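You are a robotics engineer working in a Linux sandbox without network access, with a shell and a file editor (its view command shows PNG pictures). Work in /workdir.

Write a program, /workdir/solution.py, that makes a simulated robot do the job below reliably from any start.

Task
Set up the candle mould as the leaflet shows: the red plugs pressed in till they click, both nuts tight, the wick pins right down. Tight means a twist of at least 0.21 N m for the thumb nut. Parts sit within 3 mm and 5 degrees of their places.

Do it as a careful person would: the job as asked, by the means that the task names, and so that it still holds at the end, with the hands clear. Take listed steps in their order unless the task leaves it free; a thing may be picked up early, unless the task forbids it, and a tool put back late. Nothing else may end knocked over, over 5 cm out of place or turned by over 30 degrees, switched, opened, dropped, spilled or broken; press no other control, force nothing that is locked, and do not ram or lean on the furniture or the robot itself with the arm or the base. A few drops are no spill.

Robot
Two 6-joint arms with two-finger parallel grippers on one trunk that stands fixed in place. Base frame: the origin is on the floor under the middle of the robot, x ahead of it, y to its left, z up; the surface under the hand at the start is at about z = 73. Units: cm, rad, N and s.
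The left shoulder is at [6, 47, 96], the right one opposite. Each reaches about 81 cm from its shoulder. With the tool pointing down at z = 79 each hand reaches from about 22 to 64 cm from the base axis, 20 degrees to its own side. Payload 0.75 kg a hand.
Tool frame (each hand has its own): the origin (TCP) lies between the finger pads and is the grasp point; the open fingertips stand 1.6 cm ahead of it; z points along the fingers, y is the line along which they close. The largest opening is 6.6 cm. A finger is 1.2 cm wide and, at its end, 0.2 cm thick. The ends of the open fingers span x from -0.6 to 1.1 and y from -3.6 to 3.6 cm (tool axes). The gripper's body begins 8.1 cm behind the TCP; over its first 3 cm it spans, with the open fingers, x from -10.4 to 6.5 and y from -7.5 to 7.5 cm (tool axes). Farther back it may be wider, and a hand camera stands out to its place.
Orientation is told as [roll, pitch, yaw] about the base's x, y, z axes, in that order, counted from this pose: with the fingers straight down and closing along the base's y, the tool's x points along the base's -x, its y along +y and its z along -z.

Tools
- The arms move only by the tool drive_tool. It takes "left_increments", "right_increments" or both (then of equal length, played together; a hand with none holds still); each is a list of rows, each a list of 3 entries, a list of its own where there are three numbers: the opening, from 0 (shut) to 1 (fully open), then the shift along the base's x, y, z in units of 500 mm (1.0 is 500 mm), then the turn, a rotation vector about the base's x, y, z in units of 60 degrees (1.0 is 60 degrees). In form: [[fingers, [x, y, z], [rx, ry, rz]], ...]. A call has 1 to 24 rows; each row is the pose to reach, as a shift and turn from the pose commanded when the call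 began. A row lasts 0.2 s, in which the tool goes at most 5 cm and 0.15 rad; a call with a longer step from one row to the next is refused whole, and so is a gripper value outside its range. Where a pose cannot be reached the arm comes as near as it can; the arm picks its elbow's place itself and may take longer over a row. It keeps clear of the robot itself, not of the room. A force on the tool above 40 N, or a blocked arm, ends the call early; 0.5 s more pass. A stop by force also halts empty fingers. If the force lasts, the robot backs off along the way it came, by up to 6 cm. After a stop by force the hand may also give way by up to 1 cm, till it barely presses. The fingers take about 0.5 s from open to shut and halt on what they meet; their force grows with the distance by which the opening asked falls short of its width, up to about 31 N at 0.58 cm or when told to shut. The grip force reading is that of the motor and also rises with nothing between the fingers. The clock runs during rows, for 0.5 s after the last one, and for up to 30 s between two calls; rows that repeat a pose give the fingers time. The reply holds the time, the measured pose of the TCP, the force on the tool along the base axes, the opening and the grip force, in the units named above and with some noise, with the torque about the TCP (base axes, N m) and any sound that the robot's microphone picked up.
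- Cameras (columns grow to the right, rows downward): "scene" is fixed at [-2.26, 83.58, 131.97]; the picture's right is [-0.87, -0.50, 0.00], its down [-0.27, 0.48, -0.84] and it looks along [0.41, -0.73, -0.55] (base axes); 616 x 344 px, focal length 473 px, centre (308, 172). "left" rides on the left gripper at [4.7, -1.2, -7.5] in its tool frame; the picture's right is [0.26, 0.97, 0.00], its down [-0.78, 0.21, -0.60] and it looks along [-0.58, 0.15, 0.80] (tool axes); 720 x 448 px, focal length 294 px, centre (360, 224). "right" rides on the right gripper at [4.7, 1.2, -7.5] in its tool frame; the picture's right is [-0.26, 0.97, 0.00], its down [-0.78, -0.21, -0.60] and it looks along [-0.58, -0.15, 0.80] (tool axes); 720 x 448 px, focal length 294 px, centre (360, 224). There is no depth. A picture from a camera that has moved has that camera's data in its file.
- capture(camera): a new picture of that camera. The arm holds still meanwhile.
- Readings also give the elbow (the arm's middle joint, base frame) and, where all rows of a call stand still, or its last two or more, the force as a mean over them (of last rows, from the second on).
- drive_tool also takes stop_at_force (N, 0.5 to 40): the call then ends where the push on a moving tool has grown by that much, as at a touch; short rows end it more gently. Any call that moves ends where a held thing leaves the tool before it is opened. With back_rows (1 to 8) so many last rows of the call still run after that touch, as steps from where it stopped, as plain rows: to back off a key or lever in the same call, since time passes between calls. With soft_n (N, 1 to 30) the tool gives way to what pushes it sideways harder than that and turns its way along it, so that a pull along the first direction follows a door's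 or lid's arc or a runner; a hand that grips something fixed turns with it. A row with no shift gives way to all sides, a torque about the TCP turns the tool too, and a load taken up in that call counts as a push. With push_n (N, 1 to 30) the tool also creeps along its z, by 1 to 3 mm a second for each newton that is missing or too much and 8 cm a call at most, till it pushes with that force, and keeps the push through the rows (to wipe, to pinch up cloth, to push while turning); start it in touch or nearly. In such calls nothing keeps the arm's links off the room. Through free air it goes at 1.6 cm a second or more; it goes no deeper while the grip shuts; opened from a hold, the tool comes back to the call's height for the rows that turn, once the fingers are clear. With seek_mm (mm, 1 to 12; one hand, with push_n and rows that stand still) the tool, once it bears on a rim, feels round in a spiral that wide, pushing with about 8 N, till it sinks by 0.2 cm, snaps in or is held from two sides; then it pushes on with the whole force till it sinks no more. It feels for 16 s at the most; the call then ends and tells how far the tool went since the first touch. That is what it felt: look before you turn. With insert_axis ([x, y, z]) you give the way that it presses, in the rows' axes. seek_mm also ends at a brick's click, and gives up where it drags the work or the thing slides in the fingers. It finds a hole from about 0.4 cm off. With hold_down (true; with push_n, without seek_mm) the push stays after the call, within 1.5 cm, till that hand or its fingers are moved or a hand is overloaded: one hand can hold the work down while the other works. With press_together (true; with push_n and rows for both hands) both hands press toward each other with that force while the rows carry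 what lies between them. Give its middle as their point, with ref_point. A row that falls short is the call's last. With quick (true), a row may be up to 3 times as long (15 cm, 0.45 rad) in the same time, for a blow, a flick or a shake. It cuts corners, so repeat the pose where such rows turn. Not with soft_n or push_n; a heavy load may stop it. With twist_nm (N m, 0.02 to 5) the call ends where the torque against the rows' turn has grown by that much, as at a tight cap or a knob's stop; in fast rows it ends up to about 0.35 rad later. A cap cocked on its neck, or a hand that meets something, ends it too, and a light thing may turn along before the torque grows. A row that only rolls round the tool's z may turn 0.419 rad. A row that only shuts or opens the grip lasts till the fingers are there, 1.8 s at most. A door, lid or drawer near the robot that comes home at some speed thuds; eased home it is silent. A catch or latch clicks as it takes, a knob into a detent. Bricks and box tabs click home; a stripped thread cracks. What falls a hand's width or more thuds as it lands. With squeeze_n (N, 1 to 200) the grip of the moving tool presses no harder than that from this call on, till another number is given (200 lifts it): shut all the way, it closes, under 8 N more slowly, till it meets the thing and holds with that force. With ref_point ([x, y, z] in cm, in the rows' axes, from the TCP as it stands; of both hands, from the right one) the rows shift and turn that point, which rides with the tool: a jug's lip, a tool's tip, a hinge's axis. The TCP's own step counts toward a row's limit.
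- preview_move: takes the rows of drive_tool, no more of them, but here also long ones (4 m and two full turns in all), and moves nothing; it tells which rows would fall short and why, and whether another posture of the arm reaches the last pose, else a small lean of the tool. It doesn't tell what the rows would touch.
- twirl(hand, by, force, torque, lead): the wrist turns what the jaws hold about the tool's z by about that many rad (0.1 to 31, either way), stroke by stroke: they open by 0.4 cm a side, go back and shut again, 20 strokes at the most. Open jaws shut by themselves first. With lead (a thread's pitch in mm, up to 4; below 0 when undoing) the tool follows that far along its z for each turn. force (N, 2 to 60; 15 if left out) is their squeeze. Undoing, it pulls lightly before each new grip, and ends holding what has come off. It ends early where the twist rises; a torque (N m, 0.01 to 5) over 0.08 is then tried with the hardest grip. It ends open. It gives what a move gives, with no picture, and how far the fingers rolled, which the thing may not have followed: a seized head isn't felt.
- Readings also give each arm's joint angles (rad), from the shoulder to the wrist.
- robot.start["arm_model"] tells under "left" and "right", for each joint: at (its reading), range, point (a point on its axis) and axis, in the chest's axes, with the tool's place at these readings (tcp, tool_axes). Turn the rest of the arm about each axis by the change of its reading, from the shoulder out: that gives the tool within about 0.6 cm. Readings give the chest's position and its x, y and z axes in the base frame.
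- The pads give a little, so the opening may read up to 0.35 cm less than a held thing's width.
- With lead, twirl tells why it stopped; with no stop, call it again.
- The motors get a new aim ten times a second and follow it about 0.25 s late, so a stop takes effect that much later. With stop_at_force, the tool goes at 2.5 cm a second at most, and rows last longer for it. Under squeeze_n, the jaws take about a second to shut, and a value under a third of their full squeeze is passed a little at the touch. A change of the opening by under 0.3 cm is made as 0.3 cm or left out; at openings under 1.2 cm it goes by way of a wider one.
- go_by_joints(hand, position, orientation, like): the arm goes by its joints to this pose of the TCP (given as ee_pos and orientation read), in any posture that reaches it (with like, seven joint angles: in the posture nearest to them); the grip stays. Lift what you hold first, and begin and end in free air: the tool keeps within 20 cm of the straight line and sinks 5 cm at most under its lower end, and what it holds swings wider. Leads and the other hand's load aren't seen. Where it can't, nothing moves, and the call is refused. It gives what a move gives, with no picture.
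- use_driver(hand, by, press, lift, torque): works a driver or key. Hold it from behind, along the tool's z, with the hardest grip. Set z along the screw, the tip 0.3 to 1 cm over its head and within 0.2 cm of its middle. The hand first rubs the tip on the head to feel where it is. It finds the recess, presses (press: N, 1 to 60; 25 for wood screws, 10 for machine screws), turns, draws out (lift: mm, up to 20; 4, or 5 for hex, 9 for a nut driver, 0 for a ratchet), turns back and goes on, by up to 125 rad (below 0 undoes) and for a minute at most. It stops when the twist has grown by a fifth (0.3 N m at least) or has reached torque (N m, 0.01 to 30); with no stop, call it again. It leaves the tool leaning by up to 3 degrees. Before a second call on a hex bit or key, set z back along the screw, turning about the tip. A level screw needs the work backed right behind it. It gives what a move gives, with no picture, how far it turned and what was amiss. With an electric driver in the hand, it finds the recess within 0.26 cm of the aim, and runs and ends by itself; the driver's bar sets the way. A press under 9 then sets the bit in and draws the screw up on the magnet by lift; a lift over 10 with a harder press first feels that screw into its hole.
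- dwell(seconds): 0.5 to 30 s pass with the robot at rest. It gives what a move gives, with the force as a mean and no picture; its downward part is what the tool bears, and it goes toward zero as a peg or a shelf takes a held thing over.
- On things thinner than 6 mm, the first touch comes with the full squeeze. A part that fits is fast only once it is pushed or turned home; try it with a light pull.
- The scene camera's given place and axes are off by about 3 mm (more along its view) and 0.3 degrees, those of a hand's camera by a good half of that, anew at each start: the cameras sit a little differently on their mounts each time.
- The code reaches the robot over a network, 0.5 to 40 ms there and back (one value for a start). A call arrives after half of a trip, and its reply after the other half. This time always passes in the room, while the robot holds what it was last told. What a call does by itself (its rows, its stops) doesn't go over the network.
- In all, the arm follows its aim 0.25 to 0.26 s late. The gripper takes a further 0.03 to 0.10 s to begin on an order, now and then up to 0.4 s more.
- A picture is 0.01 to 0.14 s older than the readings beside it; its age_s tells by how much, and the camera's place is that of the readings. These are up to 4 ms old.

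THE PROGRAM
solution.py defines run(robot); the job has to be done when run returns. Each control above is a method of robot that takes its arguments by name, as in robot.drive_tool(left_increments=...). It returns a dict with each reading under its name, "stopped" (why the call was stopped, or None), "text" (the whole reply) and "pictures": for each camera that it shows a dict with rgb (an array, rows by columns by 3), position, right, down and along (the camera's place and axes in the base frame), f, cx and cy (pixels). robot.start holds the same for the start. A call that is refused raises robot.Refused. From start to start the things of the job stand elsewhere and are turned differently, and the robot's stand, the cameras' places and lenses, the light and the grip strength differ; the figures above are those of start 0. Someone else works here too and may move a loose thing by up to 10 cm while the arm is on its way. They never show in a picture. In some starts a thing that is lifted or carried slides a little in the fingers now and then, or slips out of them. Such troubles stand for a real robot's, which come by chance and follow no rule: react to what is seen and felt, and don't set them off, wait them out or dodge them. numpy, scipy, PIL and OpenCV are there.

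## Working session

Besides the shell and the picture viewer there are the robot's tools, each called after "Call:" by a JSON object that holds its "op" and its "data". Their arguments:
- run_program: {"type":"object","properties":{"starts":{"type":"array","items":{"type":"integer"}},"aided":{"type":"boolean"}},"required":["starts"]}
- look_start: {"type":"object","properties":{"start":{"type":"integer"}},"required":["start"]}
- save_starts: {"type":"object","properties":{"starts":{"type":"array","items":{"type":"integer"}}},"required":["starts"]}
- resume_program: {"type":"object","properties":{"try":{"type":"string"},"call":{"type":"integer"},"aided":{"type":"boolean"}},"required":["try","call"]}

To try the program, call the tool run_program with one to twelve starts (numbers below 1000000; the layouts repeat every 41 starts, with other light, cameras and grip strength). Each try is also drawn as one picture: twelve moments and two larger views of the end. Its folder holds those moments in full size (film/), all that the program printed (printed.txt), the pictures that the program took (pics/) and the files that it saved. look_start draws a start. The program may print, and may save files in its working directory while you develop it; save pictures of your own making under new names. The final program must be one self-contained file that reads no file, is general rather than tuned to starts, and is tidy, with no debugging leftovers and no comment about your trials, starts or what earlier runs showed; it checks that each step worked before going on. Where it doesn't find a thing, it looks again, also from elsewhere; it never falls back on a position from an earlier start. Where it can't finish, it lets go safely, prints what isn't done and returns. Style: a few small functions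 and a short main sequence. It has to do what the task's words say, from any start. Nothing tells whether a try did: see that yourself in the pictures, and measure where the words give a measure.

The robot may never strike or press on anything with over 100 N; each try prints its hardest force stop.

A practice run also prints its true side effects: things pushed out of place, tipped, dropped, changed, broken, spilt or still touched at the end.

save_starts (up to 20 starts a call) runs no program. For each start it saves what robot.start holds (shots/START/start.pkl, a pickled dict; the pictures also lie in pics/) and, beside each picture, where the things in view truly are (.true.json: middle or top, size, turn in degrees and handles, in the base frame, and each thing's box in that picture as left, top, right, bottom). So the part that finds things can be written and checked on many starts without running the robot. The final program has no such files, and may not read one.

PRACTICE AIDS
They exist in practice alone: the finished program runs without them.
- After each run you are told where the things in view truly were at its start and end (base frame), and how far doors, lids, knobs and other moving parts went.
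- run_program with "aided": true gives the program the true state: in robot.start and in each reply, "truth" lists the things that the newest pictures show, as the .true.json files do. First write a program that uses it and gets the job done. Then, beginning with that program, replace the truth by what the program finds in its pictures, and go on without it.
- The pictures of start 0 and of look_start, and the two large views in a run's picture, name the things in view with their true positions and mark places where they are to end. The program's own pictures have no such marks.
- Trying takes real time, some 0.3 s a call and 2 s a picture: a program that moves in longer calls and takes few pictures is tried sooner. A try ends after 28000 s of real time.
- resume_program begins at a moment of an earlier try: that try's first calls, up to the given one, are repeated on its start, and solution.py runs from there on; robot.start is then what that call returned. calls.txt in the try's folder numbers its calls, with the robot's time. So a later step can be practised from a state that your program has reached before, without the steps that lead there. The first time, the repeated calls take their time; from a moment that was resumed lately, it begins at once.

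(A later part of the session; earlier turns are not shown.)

```bash
cd /workdir; cat src/d_bench.py; cat src/e_plan.py
```

```text
# ---------------------------------------------------------------- the bench

@dataclass(eq=False)
class Kind:
    """A kind of part: how it looks, how it is held, and where it goes. Heights are of its foot."""
    name: str
    shape: Shape
    level: float            # the height of its clearest edges
    tint: object            # a test of its colour, and
    patch: tuple            # the point of it that is tested
    width: float            # between the fingers
    hold: float             # the height of the fingertips on it
    spots: tuple            # its places along the mould
    mouth: float            # where it first meets its place
    seat: float             # where it ends
    push: float             # the force that seats it
    care: float             # how near it has to be aimed
    long: bool = False

    def __post_init__(self):
        self.skin = skin(self.shape.solids, 0.7)


PLUGS = Kind("plug", PLUG, 1.43, lambda r, g, b: g < 0.62 * r, (0, 0.9, 2.1), 4.0, 1.4, HOLES, 2.0, 1.2, 25, 0.17)
TUBES = Kind("tube", TUBE, 8.5, lambda r, g, b: r < 0.7, (0, 0, 8.5), 3.5, 6.6, HOLES, 3.6, 2.63, 10, 0.1)
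PANS = Kind("pan", PAN, 1.4, lambda r, g, b: b > 0.65 * r, (0, 0, 0.33), 5.2, 0.25, (0,), POST_TOP, 11.13, 3, 0.06, True)
BARS = Kind("bar", BAR, 1.2, lambda r, g, b: g < 0.7, (0, 0, 1.2), 2.0, 0.25, (0,), POST_TOP, 12.53, 3, 0.05, True)
NUTS = Kind("nut", NUT, 1.5, lambda r, g, b: g > 0.62 * r, (0, 0.9, 1.5), 3.0, 0.35, POSTS, POST_TOP, 13.73, 3, 0.05)
PINS = Kind("pin", PIN, 13.3, lambda r, g, b: g > 1.15 * r, (0, 0, 12.7), 1.4, 11.6, HOLES, 13.73, 2.6, 5, 0.05)
KINDS = PLUGS, TUBES, PANS, BARS, NUTS, PINS


@dataclass(eq=False)
class Part:
    kind: Kind
    pose: np.ndarray
    home: bool = False          # seated in its place
    waiting: bool = False       # set down on its way there


def on_mould(T):
    return T[2, 3] > 0.9


def standing(kind, shift):
    """The doubt about the pose of a part that stands upright at a known height."""
    return spread([shift, shift, 0.05], [0.7 * DEG if kind is PINS else 0.1 * DEG] * 2, shift / 8 if kind.long else 0.01)


def looks_like(kind, T, views, solids):
    patch = apply(T, [kind.patch])
    colours = [v.sample(v.project(patch)[None])[0, 0] for v in views if v.shows(patch, solids)[0]]
    return not colours or kind.tint(*np.median(colours, 0))


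AREA = np.array([-32.0, -58.0]), (62, 106)
TABLE = faces(box((-80, 80), (-120, 120), (-5, 0)))[None]
UNEXPLORED = np.array([faces(box((-80, 80), (-120, 120), (0, 15.5))),
                       faces(np.vstack([box((10, 50), (-120, 120), (0,)), box((23, 50), (-120, 120), (28,))]))])
GAZE = np.array([-0.25, 0.0, 0.97])
# Where the left camera looks first: x, y on the table, and the hand's heading and tilt in degrees.
SURVEY = np.array([(0, 2, -40, 15), (0, 4, -75, 25), (0, 10, -100, 0), (7, 6, -55, 5), (-2, 0, -15, 20), (-15, 2, -15, -10),
                   (-15, 24, -15, -10), (-2, 26, -95, -5), (-2, 24, -15, 5), (12, 24, -15, 15), (-6, 38, -15, 0)])


def mirror(arm):
    return 1, arm.sign, arm.sign, 1


class Bench:
    """The two arms and all that they know of the things on the table."""

    def __init__(self, robot):
        self.robot = robot
        self.arms = [Arm(robot, "left"), Arm(robot, "right")]
        self.fixtures = UNEXPLORED
        self.parts = []

    def other(self, arm):
        return self.arms[arm is self.arms[0]]

    def solids(self, *skip):
        loose = [p.kind.shape.placed(p.pose) for p in self.parts if p not in skip and not any(p is a.held for a in self.arms)]
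        return np.vstack([self.fixtures, *loose])

    def obstacles(self, arm, *skip):
        return np.vstack([TABLE, self.solids(*skip), self.other(arm).solids() - (0, 0, 0, 2.5)])

    def travel(self, arm, goal):
        path = None if goal is None else arm.route(goal, self.obstacles(arm), 4 if arm.held else 13)
        if path is None:
            raise Trouble(f"the {arm.side} arm has no clear way")
        arm.trim[:] = 0
        arm.follow(path)

    def park(self, arm):
        if abs(arm.q - arm.rest).max() > 0.05:
            self.travel(arm, arm.rest)

    def viewpoints(self, arm, target, yaw, tilt, distance):
        """Free joint angles from which the camera sees a point, the nearest to the wished ones first."""
        solids = self.obstacles(arm)
        changes = [(y, t, d) for y in (0, -15, 15, -30, 30) for t in (0, -10, 10, 20, 30, 40) for d in (0, -4, 4, 9, 15)]
        for y, t, d in sorted(changes, key=lambda c: norm(np.divide(c, (15, 10, 5)))):
            T = pointing(yaw + y * DEG, tilt + t * DEG)
            T[:3, 3] = target - apply(T, arm.lens[:3, 3] + (distance + d) * GAZE)
            q = arm.geometry.joints(T, 1)
            if q is not None and arm.gaps(q, solids).min() > 1.8:
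                yield q

    def look(self, arm):
        """A new view, its camera set right by the base where that shows."""
        view, geometry = arm.look(), arm.geometry
        slopes = geometry.sensitivity(arm.q)
        others = [self.other(arm).solids()] + [p.kind.shape.placed(p.pose) for p in self.parts]
        found = fit([view], BASE, np.eye(4), 2 * (slopes @ geometry.doubt @ slopes.T + geometry.JITTER), others)
        if found.match > 0.6 and found.count > 25:
            view.camera = inv(found.pose) @ view.camera
            geometry.learn(arm.q, view.camera @ inv(arm.lens), found)
        view.found = found
        return view

    def tour(self, arm, stops):
        """Views of these stops, as far as the arm gets there."""
        views = []
        for x, y, yaw, tilt in stops:
            q = next(self.viewpoints(arm, np.array([x, y, 0]), yaw * DEG, tilt * DEG, 35), None)
            if q is not None and arm.route(q, self.obstacles(arm), 13):
                self.travel(arm, q)
                arm.opening = FULL_WIDTH
                if arm.width < FULL_WIDTH - 0.5:
                    arm.open(FULL_WIDTH)
                views.append(self.look(arm))
        return views

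    def find_base(self, arm):
        """Looks for the base and makes it the origin of this arm's work frame."""
        side, views = arm.sign, []
        for x, y, tilt in ((31, 8, 27), (27, 10, 12), (36, 12, 33), (31, 18, 22), (30, 2, 22)):
            arm.follow([joints_for(inv(arm.mount) @ pose((x, y * side, TABLE_HEIGHT + 27)) @ pointing(-0.26 * side, tilt * DEG))])
            view = arm.look()
            views.append(View(dict(rgb=view.rgb, f=view.focal, cx=view.centre[0] + 0.5, cy=view.centre[1] + 0.5), arm.lens, TABLE[:0]))
            tips = fit(views, fingertips(arm.width), np.eye(4), spread([0.2, 0.2, 0.25], [0.05 * DEG] * 3))
            arm.lens = inv(tips.pose) @ arm.lens
            view.camera, view.screens = arm.tool() @ arm.lens, hand_faces(arm.width) @ arm.lens
            corner = arm.geometry.shoulder[:2, 3] - arm.mount[:2, 3] + (22, -35)
            wide = spread([1.5, 1.5, 2], [3 * DEG] * 3)
            starts = candidates([view], BASE, 2, corner, (50, 70), np.arange(-18, 19, 3) * DEG, 12, 2.5)
            fits = [fit([view], BASE, T, wide) for _, T in starts]
            best = max(fits, key=lambda f: f.match * f.count / (f.count + 30))
            fits += [fit([view], BASE, best.pose @ pose((0, y, 0)), wide / 4) for y in (-5, 0, 5)]
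            best = max(fits, key=lambda f: f.match * f.count / (f.count + 30))
            print(arm.side, "tips", offset(tips.pose)[:3].round(2), round(tips.match, 2), "base", offset(best.pose).round(2), round(best.match, 2), best.count)  #D
            if best.match > 0.83 and best.count > 100:
                view.camera = inv(best.pose) @ view.camera
                for each in self.arms:
                    if not each.geometry.sightings:
                        each.geometry.shoulder = inv(flat(*best.pose[:2, 3], 0, heading(best.pose))) @ each.geometry.shoulder
                arm.geometry.learn(arm.q, view.camera @ inv(arm.lens), best)
                return view
        raise Trouble("the mould's base was not found")

    def survey(self):
        """Calibrates both arms and returns their views of the whole table."""
        for arm in self.arms:
            arm.restart()
            arm.follow([arm.rest])
        views = []
        for arm in self.arms:
            taken = [self.find_base(arm)] + self.tour(arm, SURVEY * mirror(arm))
            self.park(arm)
            for view in taken:
                view.camera = arm.geometry.tool(view.joints) @ arm.lens
            views += taken
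        return views

    def find_fixtures(self, views):
        """Finds the leaflet and the pins' block; the space behind the mould stays barred if the leaflet isn't found."""
        wide = spread([1.5, 2.5, 0.1], [0.2 * DEG, 0.5 * DEG, 2 * DEG])
        leaflet = max((fit(views[::2], LEAFLET, flat(12, y), wide) for y in range(-16, 17, 4)), key=lambda f: f.match)
        blocks = [fit(views, BLOCK, T, standing(BARS, 0.3), [BASE.faces])
                  for _, T in candidates(views, BLOCK, 5.5, *AREA, np.arange(0, 180, 5) * DEG, 6)]
        block = max(blocks, key=lambda f: f.match)
        print("leaflet", offset(leaflet.pose).round(2), round(leaflet.match, 2), "block", offset(block.pose).round(2), round(block.match, 2))  #D
        self.fixtures = np.vstack([BASE.faces, BLOCK.placed(block.pose),
                                   LEAFLET.placed(leaflet.pose) if leaflet.match > 0.7 else UNEXPLORED[1:]])

    def detect(self, kind, views, count):
        """Up to so many parts of this kind that stand on the table and aren't known yet, the surest first."""
        yaws = np.arange(0, 180, 2) * DEG if kind.long else [0]
        solids, found = [self.solids()], []
        for _, T in candidates(views, kind.shape, kind.level, *AREA, yaws, 30 if kind is PINS else count + 8):
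            T = pose(UP * 0.5 * (kind is PINS)) @ T
            if looks_like(kind, T, views, solids):
                found.append(fit(views, kind.shape, T, standing(kind, 0.2), solids))
        parts = []
        for f in sorted(found, key=lambda f: -f.match * f.count / (f.count + 20)):
            taken = [p.pose for p in self.parts + parts if p.kind is kind]
            if f.match > 0.5 and len(parts) < count and all(norm((T - f.pose)[:2, 3]) > kind.width for T in taken):
                parts.append(Part(kind, f.pose))
                print("  found", kind.name, f.pose[:2, 3].round(2), round(f.match, 2), f.count)  #D
        return parts

    def explore(self):
        views = self.survey()
        self.find_fixtures(views)
        for kind in KINDS:
            self.parts += self.detect(kind, views, len(kind.spots))
        self.free_table = ConvexHull([p.pose[:2, 3] for p in self.parts]).equations

    def missing(self, kind):
        return len(kind.spots) - sum(p.kind is kind for p in self.parts)

    def review(self, views):
        """Forgets the loose parts that are gone from their places, and takes in those that are missing."""
        for part in [p for p in self.parts if not on_mould(p.pose)]:
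            found = fit(views, part.kind.shape, part.pose, standing(part.kind, 0.1), [self.solids(part)])
            if found.count > 60 and found.match < 0.35:
                print("  gone", part.kind.name, part.pose[:2, 3].round(1), round(found.match, 2), found.count)  #D
                self.parts.remove(part)
        for kind in filter(self.missing, KINDS):
            self.parts += self.detect(kind, views, self.missing(kind))
        return not any(map(self.missing, KINDS))

    def search(self, near):
        """Looks for missing parts from several sides, first around a point and then all over the table."""
        views = []
        for arm in sorted(self.arms, key=lambda a: norm(a.geometry.root()[:2, 3] - near[:2])):
            outward = np.arctan2(*(near - arm.geometry.root()[:3, 3])[1::-1])
            self.park(self.other(arm))
            views += self.tour(arm, [(*near[:2], outward / DEG + turn, 0) for turn in (-50, 0, 50)])
            if self.review(views):
                return
        for arm in self.arms:
            self.park(self.other(arm))
            views += self.tour(arm, SURVEY * mirror(arm))
        self.review(views)


# ---------------------------------------------------------------- planning

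PLAY = 1.0          # how much wider than a part the fingers open around it
BACK = pose((0, 0, -5))
EASY, HARD = 1.5, 2.6     # costs of a carry


@dataclass(frozen=True)
class Hold:
    """A way to hold a part: the arm, the lean of its fingers, and how far off the middle of a long part."""
    arm: Arm
    tilt: float
    shift: float

    def tool(self, kind):
        """The tool's pose in the part's frame."""
        at = pose((-self.shift, 0, kind.hold + 0.52 * np.sin(self.tilt)))
        return about(2, np.pi / 2 * kind.long) @ at @ pointing(0, self.tilt) @ pose(-TIP)


def holds(arms, kind):
    tilts = np.array([0, 10, 20, 28, 35, 42] + [50, 58, 66] * (kind in (TUBES, PINS))) * DEG
    return [Hold(arm, tilt, shift) for arm in arms for tilt in tilts for shift in ((0, 2.5, 5) if kind.long else (0,))]


def stance(hold, kind, T, rise, solids):
    """The cost and the pose, turned as suits the hold best, in which a part at T can be gripped,
    let go and lifted by rise."""
    arm, best = hold.arm, (np.inf, None)
    outward = np.arctan2(*(T - arm.geometry.root())[1::-1, 3])
    if kind.long:
        turns = [(0, heading(T) + half) for half in (0, np.pi)]
    else:
        turns = [(abs(t) / 100, outward + t * DEG) for t in sorted(range(-120, 121, 12), key=abs)]
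    for cost, yaw in turns:
        if cost > best[0]:
            break
        turned = flat(*T[:3, 3], yaw)
        tool = turned @ hold.tool(kind)
        poses = [tool, pose(UP) @ tool, pose(UP * (1 + rise / 2)) @ tool, pose(UP * (rise + 1.5)) @ tool, tool @ BACK]
        joints = [arm.geometry.joints(P, 1) for P in poses]
        if any(q is None for q in joints) or arm.gaps(joints[0], solids, kind.width + PLAY, False).min() < 0.12:
            continue
        gap = min(arm.gaps(q, solids, kind.width + PLAY, False).min() for q in joints[1:])
        cost += 2 * max(0, 1.1 - gap) + 2 * max(0, 0.85 - min(q[2] for q in joints)) + max(0, 0.6 - min(q[4] for q in joints))
        if gap > 0.25 and cost < best[0]:
            best = cost, turned
    return best


def stances(arms, kind, T, rise, solids):
    """All holds that work for a part at T, each with its cost and the part's pose for it."""
    table = {hold: stance(hold, kind, T, rise, solids) for hold in holds(arms, kind)}
    return {hold: (cost + 0.4 * hold.tilt ** 2 + 0.05 * hold.shift, turned)
            for hold, (cost, turned) in table.items() if turned is not None}


@dataclass
class Carry:
    """A part, the way it is held, and its poses where it is taken and where it is left."""
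    cost: float
    part: Part
    hold: Hold
    start: np.ndarray
    end: np.ndarray


def cheapest(part, starts, ends):
    """The best carry between two tables of stances, or None."""
    carries = [Carry(starts[h][0] + ends[h][0], part, h, starts[h][1], ends[h][1]) for h in starts if h in ends]
    return min(carries, key=lambda c: c.cost, default=None)


def way_out(kind, T):
    """How far a part at T has to rise to come free."""
    return (kind.mouth if on_mould(T) else 5.5 * (kind is PINS)) - T[2, 3]


class Planner(Bench):
    """Chooses the next carry: to a part's place, on the way there, or out of the way."""

    def stances(self, kind, T, *skip, extra=()):
        return stances(self.arms, kind, T, way_out(kind, T), np.vstack([TABLE, self.solids(*skip), *extra]))

    def loose(self, *kinds):
        parts = [p for p in self.parts if p.kind in kinds and not p.home]
        return sorted(parts, key=lambda p: distances(p.pose[None, :3, 3], BASE.faces[:1])[0])

    def open_spots(self, kind):
        """The places still to be filled, beginning at the end away from the parts."""
        filled = [p.pose[1, 3] for p in self.parts if p.kind is kind and p.home]
        side = np.sign(sum(p.pose[1, 3] for p in self.parts if p.kind is kind and not on_mould(p.pose)))
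        return sorted((y for y in kind.spots if all(abs(y - f) > 1 for f in filled)), key=lambda y: y * side)

    def stations(self, part, near):
        """Free places where a part can wait, the nearest to a point first."""
        if part.kind is PINS:
            taken = [p.pose[1, 3] for p in self.parts if p.kind is PINS and on_mould(p.pose)]
            places = [flat(0, y, PINS.seat) for y in HOLES if all(abs(y - t) > 1 for t in taken)]
        else:
            solids = self.solids(part)
            places = [flat(x, y) for x in np.arange(-28, 9, 2.0) for y in np.arange(-40, 41, 2.0)
                      if (abs(y) > 21 or x < -8) and (self.free_table @ (x, y, 1)).max() < 0.5]
            places = (T for T in sorted(places, key=lambda T: norm(T[:2, 3] - near))
                      if distances(apply(T, part.kind.skin), solids).min() > 2)
        tried = [part.pose]
        for T in places:
            if len(tried) < 14 and all(norm((T - U)[:2, 3]) > 3.5 for U in tried):
                tried.append(T)
                yield T

    def shelve(self, part, near, suits):
        """A carry that takes a part to a station; suits tells what the next step from there would cost."""
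        starts, best, lowest = self.stances(part.kind, part.pose, part), None, np.inf
        for T in self.stations(part, near) if starts else ():
            carry = cheapest(part, starts, self.stances(part.kind, T, part))
            cost = carry.cost + suits(T) if carry else np.inf
            if cost < lowest:
                best, lowest = carry, cost
            if lowest < 2 * EASY:
                break
        return best

    def onward(self, part, T, ends):
        carry = cheapest(part, self.stances(part.kind, T, part), ends)
        return carry.cost if carry else np.inf

    def make_room(self, kind, T, *skip):
        """A carry that takes away a loose part which keeps the hands from a part at T."""
        def gap(part):
            return distances(T[None, :3, 3], part.kind.shape.placed(part.pose)).min()

        near = sorted((p for p in self.loose(*KINDS[:-1]) if p not in skip and gap(p) < 14), key=gap)
        for blocker in near:
            if self.stances(kind, T, blocker, *skip) or self.stances(kind, T, *near[:near.index(blocker) + 1], *skip):
                away = blocker.pose[:2, 3] + 12 * (blocker.pose - T)[:2, 3] / norm((blocker.pose - T)[:2, 3])
                carry = self.shelve(blocker, away, lambda U: 0 if self.stances(
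                    kind, T, *near, *skip, extra=[blocker.kind.shape.placed(U)]) else np.inf)
                if carry:
                    return carry
        return None

    def toward(self, kind, y):
        """The next carry toward filling this place."""
        seat, loose = flat(0, y, kind.seat), self.loose(kind)
        ends = self.stances(kind, seat)
        middle = (self.arms[0].geometry.root() + self.arms[1].geometry.root())[:2, 3] / 2 + (29, 0)
        direct = []
        for part in loose:
            direct.append(cheapest(part, self.stances(kind, part.pose, part), self.stances(kind, seat, part) if not ends else ends))
            if direct[-1] and direct[-1].cost < (np.inf if part.waiting else EASY):
                return direct[-1]
        best = min(filter(None, direct), key=lambda c: c.cost, default=None)
        if best and best.cost < HARD:
            return best
        options = chain((self.shelve(p, middle, lambda T: self.onward(p, T, ends)) for p in loose if ends), [best],
                        (self.make_room(kind, T, *skip) for T, *skip in ([(p.pose, p) for p in loose] if ends else [(seat,)])))
        carry = next(filter(None, options), None)
        if carry is None:
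            raise Trouble(f"no way to bring a {kind.name} to its place")
        return carry

    def rescue(self, kinds):
        """A carry for a part of these kinds that the growing mould would shut in, or None."""
        for part in self.loose(*kinds):
            earlier = KINDS[:KINDS.index(part.kind)]
            mould = [k.shape.placed(flat(0, y, k.seat)) for k in earlier for y in k.spots]

            def later(T):
                table = self.stances(part.kind, T, part, *self.loose(*earlier), extra=mould)
                return min((cost for cost, _ in table.values()), default=np.inf)

            if not part.waiting and later(part.pose) > HARD:
                carry = self.shelve(part, (-12, part.pose[1, 3]), later)
                if carry:
                    return carry
        return None
```

```bash
cd /workdir; cat src/f_job.py; cat solution.py; cat dev/harness.py dev/mk.sh dev/lg.py dev/plan.py dev/t7.py dev/t1.py dev/sheet.py
```

```text
# ---------------------------------------------------------------- handling

SPIRAL = [(0, 0), (0, 0), (0.12, 0), (-0.12, 0), (0, 0.12), (0, -0.12), (0.17, 0.17), (-0.17, -0.17), (0.17, -0.17), (-0.17, 0.17)]


class Lost(Trouble):
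    """A part is not where it was thought to be."""


class Hands(Planner):
    def pick(self, carry):
        part, arm, kind = carry.part, carry.hold.arm, carry.part.kind
        self.park(self.other(arm))
        arm.opening = min(arm.opening, kind.width + PLAY)
        self.travel(arm, arm.geometry.joints(carry.start @ carry.hold.tool(kind) @ BACK))
        found = fit([self.look(arm)], kind.shape, carry.start, standing(kind, 0.2), [self.solids(part)])
        print("  pick", kind.name, carry.start[:3, 3].round(1), arm.side, "tilt", round(carry.hold.tilt / DEG), carry.hold.shift, "hd", round(heading(carry.start) / DEG), "moved", offset(inv(carry.start) @ found.pose)[:3].round(2), round(found.match, 2), found.count, "to", carry.end[:3, 3].round(1), "hd", round(heading(carry.end) / DEG), "cost", round(carry.cost, 1), "t", arm.reply["time_s"])  #D
        if found.match < 0.45:
            self.parts.remove(part)
            raise Lost(f"a {kind.name} is not where it was", part.pose[:3, 3])
        part.pose = found.pose
        arm.opening = min(kind.width + PLAY, FULL_WIDTH)
        arm.settle(part.pose @ carry.hold.tool(kind), [TIP], 0.15)
        arm.open(0)
        arm.held, arm.grip = part, inv(arm.tool()) @ part.pose
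        print("    width", arm.width, arm.reply[arm.side + "_finger_force"], "off", (apply(arm.grip, UP * kind.hold) - TIP).round(2))  #D
        arm.grip[1, 3] -= apply(arm.grip, UP * kind.hold)[1]
        arm.glide(pose(UP * (way_out(kind, part.pose) + 1.5)) @ arm.tool())

    def bring(self, arm, T):
        self.travel(arm, arm.geometry.joints(T @ inv(arm.grip)))

    def let_go(self, arm):
        part, arm.held = arm.held, None
        part.pose = arm.tool() @ arm.grip
        arm.open(part.kind.width + PLAY)
        arm.glide(arm.tool() @ BACK)

    def regard(self, arm, helped=()):
        """Measures how the held part sits in the fingers."""
        kind = arm.held.kind
        views = [self.look(arm), *helped]
        tool = views[0].camera @ inv(arm.lens)
        squash = np.diag([1.04, 0.74, 1, 1]) if kind is PLUGS and arm.width < 3.3 else np.eye(4)
        doubt = spread([0.12, 0.04, 0.12], [1 * DEG, 1.5 * DEG], 0.01) if not kind.long else spread([0.04, 0.12, 0.12], [1.0 * DEG] * 3)
        at = pose(UP * kind.hold)
        lever = np.eye(6)
        lever[0, 4], lever[1, 3] = -kind.hold, kind.hold
        found = fit(views, kind.shape, tool @ arm.grip @ squash, lever @ doubt @ lever.T, [self.solids()])
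        found.pose = found.pose @ inv(squash)
        change = offset(inv(tool @ arm.grip) @ found.pose)
        print("    in hand", (change[:3] * 10).round(1), (change[3:] / DEG).round(1), round(found.match, 2), found.count, "base", round(views[0].found.match, 2), views[0].found.count, ((tool - arm.tool())[:3, 3] * 10).round(1))  #D
        if found.match > 0.5:
            u, _, vt = np.linalg.svd(found.pose[:3, :3])
            found.pose[:3, :3] = u @ vt
            arm.grip = inv(tool) @ found.pose
        return found

    def helper_view(self, arm, target):
        """A view of a point from the other arm's camera; none if that can't get there."""
        helper = self.other(arm)
        outward = np.arctan2(*(target - helper.geometry.root()[:3, 3])[1::-1])
        q = next(self.viewpoints(helper, target, outward, 45 * DEG, 24), None)
        if q is None:
            return []
        self.travel(helper, q)
        return [self.look(helper)]

    def report(self, arm, tag, T):  #D
        P = arm.tool() @ arm.grip  #D
        print("     ", tag, (P[:3, 3] - T[:3, 3] * (1, 1, 0)).round(2), (swing(inv(T) @ P) / DEG).round(1), arm.reply.get(arm.side + "_mean force", arm.reply[arm.side + "_contact_force"]), arm.width, arm.heard)  #D

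    def insert(self, arm, T):
        """Lowers the held part into its place at T and presses it home."""
        kind = arm.held.kind
        feet = [(0, y, 0) for y in POSTS] if kind.long else [(0, 0, 0)]

        def at(z, x=0, y=0):
            return pose((x, y, z - T[2, 3])) @ T @ inv(arm.grip)

        self.bring(arm, at(kind.mouth + 1.2) @ arm.grip)
        arm.heard = ""
        for x, y in SPIRAL:
            self.regard(arm, self.helper_view(arm, T[:3, 3] * (1, 1, 0) + UP * kind.mouth) if kind is PINS else ())
            arm.settle(at(kind.mouth + 0.3, x, y), apply(arm.grip, feet), kind.care)
            arm.glide(at(kind.mouth - 0.7, x, y), pace=0.35)
            self.report(arm, "probe", T)  #D
            if apply(arm.tool() @ arm.grip, feet)[:, 2].max() < kind.mouth - 0.3:
                break
            arm.glide(at(kind.mouth + 1))
        else:
            raise Trouble(f"a {kind.name} does not go into its place")
        arm.glide(at(kind.seat), pace=1.2)
        self.report(arm, "down", T)  #D
        if kind is PLUGS:
            return self.click(arm, T)
        for share in (0.4, 1):  #D
            arm.press(arm.grip[:3, 3], kind.push * share)  #D
            self.report(arm, share, T)  #D
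        arm.press(arm.grip[:3, 3], 0)

    def click(self, arm, T):
        """Presses a plug till it is heard to snap in; takes it higher up if the fingers have slid down it."""
        for force in (23, 27, 27, 30):
            arm.press(arm.grip[:3, 3], force)
            self.report(arm, force, T)  #D
            if arm.heard or force > 23:
                arm.press(arm.grip[:3, 3], 0)
                if arm.heard:
                    return
                arm.open(PLUGS.width + PLAY)
                arm.settle(pose(UP * 0.3) @ T @ inv(arm.grip), [TIP], 0.15)
                arm.open(0)
        raise Trouble("a plug does not click in")

    def set_down(self, arm, T):
        self.bring(arm, pose(UP * 1.5) @ T)
        self.regard(arm)
        arm.settle(pose(UP * 0.2) @ T @ inv(arm.grip), [TIP], 0.2)
        arm.glide(pose(-UP * 0.2) @ T @ inv(arm.grip), pace=0.4)

    def check(self, arm, part, T):
        found = fit([self.look(arm)], part.kind.shape, T, spread([0.15, 0.15, 0.2], [1.5 * DEG] * 2, 0.01), [self.solids(part)])
        print("    check", (offset(inv(T) @ found.pose)[:3] * 10).round(1), (offset(inv(T) @ found.pose)[3:] / DEG).round(1), round(found.match, 2), found.count)  #D
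        part.pose = T

    def move(self, carry):
        arm = carry.hold.arm
        self.pick(carry)
        (self.insert if on_mould(carry.end) else self.set_down)(arm, carry.end)
        self.let_go(arm)
        self.check(arm, carry.part, carry.end)


class Job(Hands):
    def fill(self, kind, y):
        for _ in range(6):
            carry = self.toward(kind, y)
            try:
                self.move(carry)
            except Lost as lost:
                self.search(lost.args[1])
                continue
            carry.part.waiting = True
            if carry.part.kind is kind and norm(carry.end[:3, 3] - (0, y, kind.seat)) < 0.1:
                carry.part.home = True
                return
        raise Trouble(f"a {kind.name} is not in its place")

    def step(self, kind):
        if kind in (TUBES, PANS):
            while carry := self.rescue((BARS, NUTS)):
                self.move(carry)
                carry.part.waiting = True
        for y in self.open_spots(kind):
            self.fill(kind, y)
import os
for v in ('OMP_NUM_THREADS','OPENBLAS_NUM_THREADS'): os.environ[v]='1'
import sys; sys.path.insert(0,'/workdir/dev')
from core import *
from harness import *
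cv2.setNumThreads(1)
def nuts(j,r):
    part=max(j.loose(NUTS),key=lambda p:p.pose[1,3]); seat=flat(0,11.8,NUTS.seat); ends={h:v for h,v in j.stances(NUTS,seat).items() if h.tilt==0}
    c=cheapest(part,j.stances(NUTS,part.pose,part),ends); a=c.hold.arm; j.pick(c); T=c.end
    at=lambda z,yaw=0:flat(0,11.8,z,heading(T)+yaw)@inv(a.grip)
    def tr():
        j.look(a); print('   truth',[(t['centre'],t['yaw'],t['tilt']) for t in r.truth if t['name']=='thumb nut' and t['centre'][2]>76],a.reply[a.side+'_ft_torque'],[e for e in extra(a.reply) if 'allow' not in e])
    j.bring(a,at(16.4)@a.grip); j.regard(a); a.settle(at(15.5),[a.grip[:3,3]],.05); save(j,'nut'); tr()
    a.glide(at(14.5),pace=.35); j.report(a,'probe',T); tr()
    a.press(a.grip[:3,3],4); j.report(a,'4N',T); tr()
    for yaw in (.7,-.7,-1.4): a.glide(at(14.2,yaw),pace=3); j.report(a,yaw,T); tr()
    for by in (3.14,6.28,12.5,31):
        a.read(r.twirl(hand=a.side,by=by,lead=1.25,torque=.26)); j.report(a,by,T); tr()
def run(robot):
    r=Rec(robot); j=Job(r); j.explore(); save(j,'explored')
    if min(abs(robot.start['left_ee_pos'][1]-y) for y in (16.43,29.76))<.1: return nuts(j,r)
    for k in KINDS[:4]:
        j.step(k); save(j,k.name)
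import pickle,cv2,time,numpy as np
np.set_printoptions(precision=2,suppress=True,linewidth=200)
def pack(r):
    r=dict(r)
    if r.get('pictures'): r['pictures']={k:dict(p,rgb=cv2.imencode('.png',p['rgb'],[cv2.IMWRITE_PNG_COMPRESSION,1])[1]) for k,p in r['pictures'].items()}
    return r
def unpack(r):
    r=dict(r)
    if r.get('pictures'): r['pictures']={k:dict(p,rgb=cv2.imdecode(p['rgb'],1)) for k,p in r['pictures'].items()}
    return r
import os
def now():
    open('tick','w').write('x'); return os.stat('tick').st_mtime
class Rec:
    """records all calls"""
    def __init__(s,robot,n=0):
        s.robot=robot; s.start=robot.start; s.Refused=robot.Refused; s.f=open('calls.pkl','wb'); s.n=n; s.t={}; s.last=now(); s.truth=s.start.get('truth')
        pickle.dump(('start',{},pack(s.start)),s.f)
    def __getattr__(s,name):
        def call(**k):
            t=now(); a=s.t.setdefault('cpu',[0,0]); a[1]+=t-s.last; r=getattr(s.robot,name)(**k); s.n+=1; a=s.t.setdefault(name,[0,0]); a[0]+=1; s.last=now(); a[1]+=s.last-t
            if r.get('truth'): s.truth=r['truth']
            pickle.dump((name,k,pack(r)),s.f); s.f.flush(); return r
        return call
def calls(run):
    f=open(f'/workdir/runs/{run}/calls.pkl','rb'); L=[]
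    while True:
        try: L.append(pickle.load(f))
        except EOFError: return L
class End(BaseException): pass
class Replay:
    class Refused(Exception): pass
    def __init__(s,run,n=0):
        s.L=calls(run); s.start=unpack(s.L[0][2]); s.n=n; s.k=0; s.truth=None
    def __getattr__(s,name):
        def call(**k):
            s.k+=1; s.n+=1
            if s.k>=len(s.L) or s.L[s.k][0]!=name: raise End(f'{s.k} {name}')
            r=unpack(s.L[s.k][2]); s.truth=r.get('truth') or s.truth; return r
        return call
import io,core
NAMES=['PLUGS','TUBES','PANS','BARS','NUTS','PINS']
class P(pickle.Pickler):
    def persistent_id(s,o):
        if isinstance(o,(Rec,Replay)): return 'robot'
        if isinstance(o,core.Kind): return NAMES[core.KINDS.index(o)]
def save(job,name):
    P(open(f'state_{name}.pkl','wb')).dump((job,job.robot.n)); print('== checkpoint',name,'call',job.robot.n,'t',max(a.reply['time_s'] for a in job.arms),{k:(v[0],round(v[1])) for k,v in job.robot.t.items()})
def restore(run,name,robot):
    class U(pickle.Unpickler):
        def persistent_load(s,i): return robot if i=='robot' else getattr(core,i)
    job,n=U(open(f'/workdir/runs/{run}/state_{name}.pkl','rb')).load(); robot.n=n; return job
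def extra(r): return [l for l in r['text'].split('\n') if not l.startswith(('left_','right_','time','chest'))]
#!/bin/bash
cd /workdir/src && cat [a-z]_*.py > ../dev/core.py
import sys
from harness import *
L=calls(sys.argv[1]); a=int(sys.argv[2]) if len(sys.argv)>2 else 1; b=int(sys.argv[3]) if len(sys.argv)>3 else 10**6
for n,(name,k,r) in list(enumerate(L))[a:b]:
    if name=='capture': print(n,name,k); continue
    s='left' if 'left_increments' in k or k.get('hand')=='left' else 'right'
    rows=k.get(s+'_increments')
    print(n,name[:5],s[0],r['time_s'],len(rows) if rows else '',(np.array(rows[-1][1])*50).round(2) if rows else '',r[s+'_ee_pos'],r[s+'_orientation'],r.get(s+'_mean force',r[s+'_contact_force']),r[s+'_grip_width'],r[s+'_finger_force'],{a:b for a,b in k.items() if 'incr' not in a},[e for e in extra(r) if 'joints allow' not in e])
"""offline planner test on all layouts"""
from core import *
import pickle,json,sys,time
def world(i,seed=0):
    s=pickle.load(open(f'../shots/{i}/start.pkl','rb'))
    class R: start=s
    j=Job(R); t=json.load(open(f'../shots/{i}/pics/000_scene.true.json'))['things']
    seen={}
    for c in ('scene','left','right'):
        for x in json.load(open(f'../shots/{i}/pics/000_{c}.true.json'))['things']: seen[x['name'],tuple(x['centre'])]=x
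    t=list(seen.values())
    pins=[x['centre'] for x in t if x['name']=='wick pin']; bx=pins[0][0]-8; by=max(p[1] for p in pins)+19.4
    by=round(by/5)*5
    rng=np.random.default_rng(seed+i)
    for a in j.arms:
        side=np.sign(a.mount[1,3]); a.geometry.shoulder=pose((-bx,-by,-73))@a.mount; a.geometry.errors[:6]=rng.normal(0,1.8*DEG,6)*(seed>0)
        a.q=joints_for(pose((23, -4 * side, 8)) @ pointing(-0.2 * side, 0))
    j.fixtures=np.vstack([BASE.faces,BLOCK.placed(flat(8,-24.5)),LEAFLET.placed(flat(11.5,1))])
    K={'rubber plug':PLUGS,'mould tube':TUBES,'pouring pan':PANS,'wick bar':BARS,'thumb nut':NUTS}
    for x in t:
        if x['name'] in K:
            k=K[x['name']]; j.parts.append(Part(k,flat(x['centre'][0]-bx,x['centre'][1]-by,0,(x['yaw']-90)*DEG*k.long)))
    for n in range(4): j.parts.append(Part(PINS,flat(8,-19.4-3.4*n,.5)))
    for k in KINDS:
        while len([p for p in j.parts if p.kind is k])<len(k.spots):
            n=len(j.parts); j.parts.append(Part(k,flat(-5-(n-14)*5,(-38 if k is TUBES else 40)))); print('   (made up',k.name,')')
    j.free_table=ConvexHull([p.pose[:2,3] for p in j.parts]).equations
    return j,(round(bx),by)
def go(i,seed=0):
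    j,b=world(i,seed); log=[]; t0=time.time()
    def at(a,T): a.q=a.goal=a.geometry.joints(T)
    def trav(a,q,what):
        if q is None: log.append('!NOIK'+what); return
        p=a.route(q,j.obstacles(a),4 if a.held else 13)
        if p is None: log.append('!NOROUTE'+what)
        a.q=a.goal=q
    def move(c):
        a=c.hold.arm; k=c.part.kind; o=j.other(a); side=np.sign(o.mount[1,3]); rest=joints_for(pose((23,-4*side,8))@pointing(-.2*side,0))
        if abs(o.q-rest).max()>.05: trav(o,rest,'park')
        G=c.hold.tool(k); a.width=min(a.width,k.width+PLAY); trav(a,a.geometry.joints(c.start@G@BACK),'pick'); a.held=c.part; a.grip=inv(G); a.width=k.width
        at(a,pose(UP*(way_out(k,c.start)+1.5))@c.start@G); trav(a,a.geometry.joints(pose(UP*(way_out(k,c.end)+1.3))@c.end@G),'bring')
        if k is PINS:
            target=c.end[:3,3]*(1,1,0)+UP*k.mouth; q=next(j.viewpoints(o,target,np.arctan2(*(target-o.geometry.root()[:3,3])[1::-1]),45*DEG,24),None); trav(o,q,'helper')
        a.held=None; a.width=k.width+PLAY; c.part.pose=c.end; at(a,c.end@G@BACK)
        log.append('%s%s%d%s(%.1f)'%(k.name[:2],a.side[0].upper(),round(c.hold.tilt/DEG),'' if on_mould(c.end) else '->%d,%d'%tuple(c.end[:2,3]),c.cost))
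    j.move=move
    try:
        for k in KINDS: j.step(k)
    except Trouble as e: log.append('FAIL '+str(e))
    print(i,b,'%.0fs'%(time.time()-t0),' '.join(log),flush=True)
if __name__=='__main__':
    for i in eval(sys.argv[1]): go(i,int(sys.argv[2]) if len(sys.argv)>2 else 0)
from t1 import *
from harness import *
class R: pass
j=restore('011_start8','hover',R())
L=calls('011_start8')
a=j.arms[0]
ims=[]
for n in (62,67):
    r=unpack(L[n][2]); a.read(L[n-1][2]); v=View(r['pictures']['left'],a.tool()@a.lens,hand_faces(a.width)@a.lens)
    g=a.grip.copy(); 
    g[1,3]-=apply(g,UP*1.55)[1]
    res=[]
    for sx in (.95,1,1.05,1.1):
      for sy in (.7,.75,.8,.85,.9):
        S=np.diag([sx,sy,1,1]); T=a.tool()@g@S
        f=fit([v],PLUG,T,spread([.1,.03,.1],[1.5*DEG]*2,.01),[BASE.faces]); res.append((f.match,sx,sy,f))
    res.sort(key=lambda r:-r[0])
    for m,sx,sy,f in res[:5]: print(round(m,2),sx,sy,f.count,offset(inv(a.tool()@g@np.diag([sx,sy,1,1]))@f.pose))
    ims.append(show(v,[(PLUG,res[0][3].pose)],5)[250:1150,1350:2250])
sheet(ims[:4],'../v/b.png',2,0.8)
import pickle,sys,time
from core import *
from sheet import sheet
np.set_printoptions(precision=2,suppress=True,linewidth=200)
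SH={'left':pose((6,47,96)),'right':pose((6,-47,96))}
def show(v,items,sc=1):
    im=cv2.resize(np.ascontiguousarray(v.rgb[:,:,::-1]),None,fx=sc,fy=sc,interpolation=cv2.INTER_CUBIC)
    for sh,T in items:
        eye=apply(inv(T),v.camera[:3,3]); r=sh.outline(eye); r=r[~hidden(r[:,:3],eye,sh.faces,-.03)]; P=apply(T,r[:,:3]); s=v.shows(P)
        for u,ok in zip(v.project(P),s):
            if abs(u).max()<2000: cv2.circle(im,tuple(int(x) for x in ((u+.5)*sc-.5)*16),int(14*max(1,sc/2)),(0,255,0) if ok else (255,0,255),-1,cv2.LINE_AA,4)
    return im
if __name__=='__main__':
  ims=[]
  for run in (8,21,23,28):
    L=pickle.load(open(f'../runs/007_start{run}/log.pkl','rb'))
    for h in SH:
        l=[x for x in L if x['cam']==h]; lens=inv(read_pose(l[0]['r'],h))@camera_pose(l[0]['pic'])
        G=gripper(6.59); pic=dict(l[0]['pic']); pic['rgb']=np.percentile([x['pic']['rgb'] for x in l[:8]],75,axis=0).astype(np.uint8)
        v=View(pic,lens,G.placed(pose((0,0,99)))); t=time.time()
        G2=gripper(6.59); G2.faces=G2.placed(pose((0,0,99)))
        f=fit([v],G2,np.eye(4),spread([.2,.2,.25],[.05*DEG]*3)); print(run,h,offset(f.pose),f.match,f.count,time.time()-t,offset(inv(f.pose)@lens)[:3])
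        if run in(8,28): ims.append(show(v,[(G2,f.pose)],2)[150:700,300:1140])
  sheet(ims,'../v/b.png',2,1)
import pickle,cv2,numpy as np,sys
def sheet(ims,path,cols=3,sc=1.0,labels=None):
    ims=[cv2.resize(i,None,fx=sc,fy=sc,interpolation=cv2.INTER_AREA if sc<1 else cv2.INTER_CUBIC) for i in ims]
    if labels is not None:
        for i,l in zip(ims,labels): cv2.putText(i,str(l),(5,18),0,0.55,(0,255,255),2)
    while len(ims)%cols: ims.append(ims[0]*0)
    cv2.imwrite(path,np.vstack([np.hstack(ims[k:k+cols]) for k in range(0,len(ims),cols)]))
if __name__=='__main__':
    L=pickle.load(open(sys.argv[1]+'/log.pkl','rb'))
    idx=eval(sys.argv[2])
    sheet([np.ascontiguousarray(L[i]['pic']['rgb'][::-1,::-1,::-1]) for i in idx],'/workdir/v/b.png',int(sys.argv[3]),float(sys.argv[4]),[f"{i} {L[i]['tag']}" for i in idx])
```

```bash
cd /workdir; ls runs | tail -20; ls runs/016_start0 runs/016_start0/pics | head -80; cat runs/016_start0/printed.txt | cut -c1-220 | head -150
```

```text
009_start12
009_start18
009_start37
009_start5
010_start5
011_start8
012_start8
013_start8
014_start8
015_start0
015_start12
015_start3
015_start8
016_start0
016_start1
016_start19
016_start2
016_start3
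016_start8
016_start9
runs/016_start0:
calls.pkl
calls.txt
film
film.png
pics
printed.txt
solution.py
state_explored.pkl
tick

runs/016_start0/pics:
000_left.json
000_left.png
000_right.json
000_right.png
000_scene.json
000_scene.png
008_left.json
008_left.png
010_left.json
010_left.png
013_left.json
013_left.png
015_left.json
015_left.png
018_left.json
018_left.png
020_left.json
020_left.png
023_left.json
023_left.png
025_left.json
025_left.png
028_left.json
028_left.png
030_left.json
030_left.png
033_left.json
033_left.png
035_left.json
035_left.png
039_right.json
039_right.png
041_right.json
041_right.png
044_right.json
044_right.png
046_right.json
046_right.png
048_right.json
048_right.png
051_right.json
051_right.png
053_right.json
053_right.png
055_right.json
055_right.png
058_right.json
058_right.png
060_right.json
060_right.png
063_right.json
063_right.png
065_right.json
065_right.png
070_left.json
070_left.png
079_left.json
079_left.png
084_left.json
084_left.png
090_left.json
090_left.png
096_left.json
096_left.png
107_left.json
107_left.png
111_left.json
111_left.png
left tips [ 0.04  0.08 -0.06] 0.87 base [51.02  8.64  0.95 -0.   -0.04 -0.03] 0.95 164
right tips [-0.11 -0.02 -0.08] 1.0 base [-1.54 -0.45 -1.71 -0.03  0.04  0.02] 0.97 161
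leaflet [11.72 -2.01 -0.01  0.    0.    0.  ] 0.88 block [  7.98 -24.48   0.05   0.     0.    -0.  ] 0.88
  found plug [-0.26 22.24] 0.92 640
  found plug [-9.84 23.85] 0.87 754
  found plug [-17.3   30.21] 0.89 309
  found plug [-19.99  21.29] 0.87 369
  found tube [ -0.93 -25.2 ] 0.83 887
  found tube [6.62 3.  ] 0.81 1512
  found tube [-17.15 -29.93] 0.81 488
  found tube [ -4.66 -33.76] 0.8 871
  found pan [-18.65   1.  ] 0.92 858
  found bar [-6.24  2.45] 0.67 2013
  found nut [ 5.96 19.23] 0.82 782
  found nut [ 9.28 31.85] 0.81 789
  found pin [  8.02 -22.81] 0.87 331
  found pin [  8.02 -19.44] 0.85 338
  found pin [  8.07 -29.58] 0.86 256
  found pin [  8.07 -26.23] 0.79 309
== checkpoint explored call 54 t 88.4 {'cpu': (0, 4), 'go_by_joints': (2, 2), 'drive_tool': (28, 92), 'capture': (24, 36)}
  pick plug [-0.3 22.2  0. ] left tilt 28 0 hd -67 moved [0.04 0.03 0.02] 0.92 61 to [ 0.  -7.5  1.2] hd -46 cost 0.8 t 112.7
       [[-0.0, -0.0, -0.4]]
    width 2.77 26.9 off [ 0.06 -0.2   0.15]
    in hand [2.  0.2 1.3] [-0.1  1.4  0. ] 0.75 45 base 0.83 45 [ 0.   0.  -0.1]
       [[0.5, 0.2, 0.1]]
      probe [ 0.06 -0.07  1.93] [0.2 0.  0.2] [-11.4, 11.5, 14.9] 3.59 
    in hand [ 0.4  0.  -0.1] [-0.5 -1.4 -0. ] 0.8 45 base 0.71 52 [-0.  -0.1 -0.1]
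       [[-0.1, 0.7, -1.0]]
      probe [ 0.04 -0.03  1.92] [ 0.  -0.   0.2] [-6.6, 6.2, 8.5] 3.59 
    in hand [ 0.3 -0.1 -0.1] [-0.3 -0.6 -0. ] 0.87 45 base 0.7 52 [ 0.  -0.2 -0.2]
       [[-0.2, -0.2, -0.3]]
      probe [ 0.08 -0.1   1.93] [ 0.1 -0.2  0. ] [-6.8, 5.6, 8.8] 3.59 
    in hand [ 0.1 -0.   0. ] [-0.1 -0.4 -0. ] 0.85 45 base 0.71 52 [ 0.1 -0.2 -0.1]
       [[-0.8, 1.2, -1.0]]
       [[-0.3, -0.1, -0.2]]
      probe [-0.13  0.06  1.45] [ 0.1  0.2 -0.1] [-0.9, 0.9, 1.0] 3.59 
      down [-0.04 -0.04  1.46] [ 0.1 -0.1 -0.2] [-5.4, 5.4, 2.9] 3.59 
      23 [-0.04  0.    1.24] [-0.2  0.6  0.1] [-5.7, 5.2, 29.6] 3.59  snap
    check [-0.2 -0.1 -0. ] [-0.1  0.5  0. ] 0.82 44
  pick plug [-9.8 23.8  0. ] left tilt 10 0 hd -21 moved [ 0.06  0.01 -0.03] 0.87 69 to [ 0.  -2.5  1.2] hd -42 cost 0.3 t 161.9
       [[-1.5, 0.8, -0.7]]
       [[0.3, -0.0, -0.2]]
    width 2.62 30.9 off [ 0.04 -0.03  0.02]
    in hand [1.1 0.4 3.1] [ 0.2 -0.3  0. ] 0.28 60 base 0.74 52 [-0.  -0.   0.1]
       [[0.2, 0.5, -0.2]]
      probe [0.05 0.07 2.05] [ 0.2 -0.1 -0. ] [-3.3, 3.6, 8.3] 3.59 
    in hand [3.9 0.1 0.7] [-0.1  0.6  0. ] 0.8 45 base 0.72 54 [-0.1 -0.1  0. ]
       [[-0.2, 1.1, -0.6]]
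      probe [ 0.01 -0.01  1.44] [ 0.1  0.  -0.1] [-1.0, 0.8, 5.7] 3.59 
      down [ 0.01 -0.02  1.44] [ 0.1  0.  -0.1] [-3.8, 2.7, 5.3] 3.59 
      23 [-0.03 -0.    1.26] [-0.  0. -0.] [-2.7, 2.1, 28.7] 3.59  snap
    check [-0.6 -0.2  0.8] [ 0.2  0.7 -0. ] 0.82 49
  pick plug [-20.   21.3   0.1] left tilt 0 0 hd -34 moved [ 0.01  0.03 -0.03] 0.88 68 to [0.  2.5 1.2] hd -26 cost 1.0 t 200.6
       [[-2.2, 0.2, -0.3]]
       [[0.7, 0.6, 0.2]]
    width 2.72 26.3 off [-0.1  -0.17 -0.06]
    in hand [-1.1  0.2 -0.1] [-0.1  0.3  0. ] 0.79 53 base 0.75 63 [-0.2 -0.1  0. ]
       [[0.4, 1.6, -0.2]]
      probe [0.03 0.22 2.03] [0.2 0.  0.1] [-4.9, 3.2, 11.2] 3.57 
    in hand [-0.1 -0.   0.1] [-0.   0.2 -0. ] 0.85 53 base 0.74 60 [-0.   0.  -0.1]
       [[-0.6, 1.2, 0.3]]
      probe [-0.05  0.    1.4 ] [ 0.1 -0.1  0. ] [-1.0, 0.9, 3.3] 3.57 
      down [-0.01 -0.03  1.38] [ 0.1 -0.3  0. ] [-0.7, 0.8, 5.1] 3.57 
      23 [-0.   -0.01  1.24] [ 0.1  0.1 -0. ] [-2.6, 1.5, 29.5] 3.57  snap
    check [-0.2 -0.3  0.5] [-0.   0.4 -0. ] 0.94 52
  pick plug [-17.3  30.2   0.1] left tilt 28 0 hd -39 moved [0.03 0.04 0.  ] 0.97 61 to [0.  7.5 1.2] hd 50 cost 1.6 t 244.3
       [[-0.6, 0.7, 0.1]]
    width 2.11 30.9 off [ 0.29 -0.08  0.26]
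    in hand [ 2.9 -0.2  1.3] [0.4 0.6 0. ] 0.49 47 base 0.66 42 [-0.2  0.1  0.2]
       [[1.1, 1.0, -0.1]]
      probe [0.09 0.18 1.97] [-0.2 -0.5  0.1] [-4.9, 3.0, 9.5] 2.79 
    in hand [2.5 0.1 2.1] [ 0.3 -0.4 -0. ] 0.36 48 base 0.65 44 [-0.  -0.1  0. ]
       [[-1.1, 1.8, -1.1]]
       [[0.3, 1.2, -0.7]]
      probe [0.24 0.   1.97] [-0.5 -0.3  0.1] [-2.4, 1.2, 6.9] 2.79 
    in hand [1.7 0.1 3. ] [0.3 0.6 0. ] 0.37 48 base 0.65 40 [-0.1  0.1 -0.1]
       [[-0.5, 0.4, -0.3]]
      probe [0.1  0.03 1.98] [ 0.1 -0.2  0.2] [-5.8, 3.5, 8.5] 2.79 
    in hand [2.1 0.2 2.6] [-0.  -0.4 -0. ] 0.42 48 base 0.62 40 [ 0.  -0.  -0.1]
       [[-0.1, 0.5, 0.3]]
      probe [-0.03  0.08  1.97] [-0.3 -0.3  0.1] [-4.8, 2.8, 8.6] 2.79 
    in hand [1.3 0.3 3.2] [-0.4  0.2  0. ] 0.4 48 base 0.54 40 [ 0. -0. -0.]
       [[0.9, -1.6, 0.8]]
       [[-1.7, 1.7, -0.8]]
       [[-0.2, 1.2, -1.0]]
      probe [0.05 0.21 1.98] [-0.  -0.2  0.1] [-5.7, 3.0, 8.8] 2.79 
    in hand [2.8 0.  2. ] [-0.1 -0.8 -0. ] 0.35 48 base 0.6 39 [ 0.1  0.  -0.1]
       [[1.0, 0.7, 0.5]]
      probe [ 0.14 -0.03  1.96] [-0.2 -0.5  0.3] [-5.7, 3.4, 8.6] 2.79 
    in hand [ 2.6 -0.1  1.5] [0.4 0.4 0. ] 0.41 48 base 0.63 41 [ 0.1 -0.1 -0.1]
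       [[-0.6, -0.5, -0.2]]
      probe [0.15 0.17 1.96] [-0.  -0.2  0.2] [-4.8, 2.6, 8.6] 2.79 
    in hand [2.6 0.1 2.2] [ 0.2 -0.7 -0. ] 0.4 48 base 0.63 42 [-0.   0.1 -0. ]
       [[0.3, -0.6, 0.6]]
      probe [-0.15 -0.16  1.96] [-0.1 -0.2  0.1] [-5.4, 2.2, 7.8] 2.79 
    in hand [2.  0.2 1.8] [ 0.1  0.6 -0. ] 0.41 48 base 0.63 42 [-0.1 -0.1 -0.1]
       [[0.6, -0.6, 0.8]]
      probe [ 0.33 -0.28  1.96] [-0.4 -0.1 -0.2] [-2.5, 1.0, 6.5] 2.79 
    in hand [ 2.5 -0.1  1.6] [0.3 0.4 0. ] 0.4 48 base 0.62 41 [-0.1 -0.1 -0.1]
       [[0.2, -0.0, 0.4]]
      probe [-0.12  0.19  1.96] [-0.1 -0.4 -0.2] [-4.0, 1.5, 8.0] 2.79 
Traceback (most recent call last):
  File "solution.py", line 23, in run
    j.step(k); save(j,k.name)
    ~~~~~~^^^
  File "/workdir/dev/core.py", line 1258, in step
    self.fill(kind, y)
    ~~~~~~~~~^^^^^^^^^
  File "/workdir/dev/core.py", line 1242, in fill
    self.move(carry)
    ~~~~~~~~~^^^^^^^
  File "/workdir/dev/core.py", line 1232, in move
    (self.insert if on_mould(carry.end) else self.set_down)(arm, carry.end)
    ~~~~~~~~~~~~~~~~~~~~~~~~~~~~~~~~~~~~~~~~~~~~~~~~~~~~~~~^^^^^^^^^^^^^^^^
  File "/workdir/dev/core.py", line 1194, in insert
    raise Trouble(f"a {kind.name} does not go into its place")
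core.Trouble: a plug does not go into its place
```

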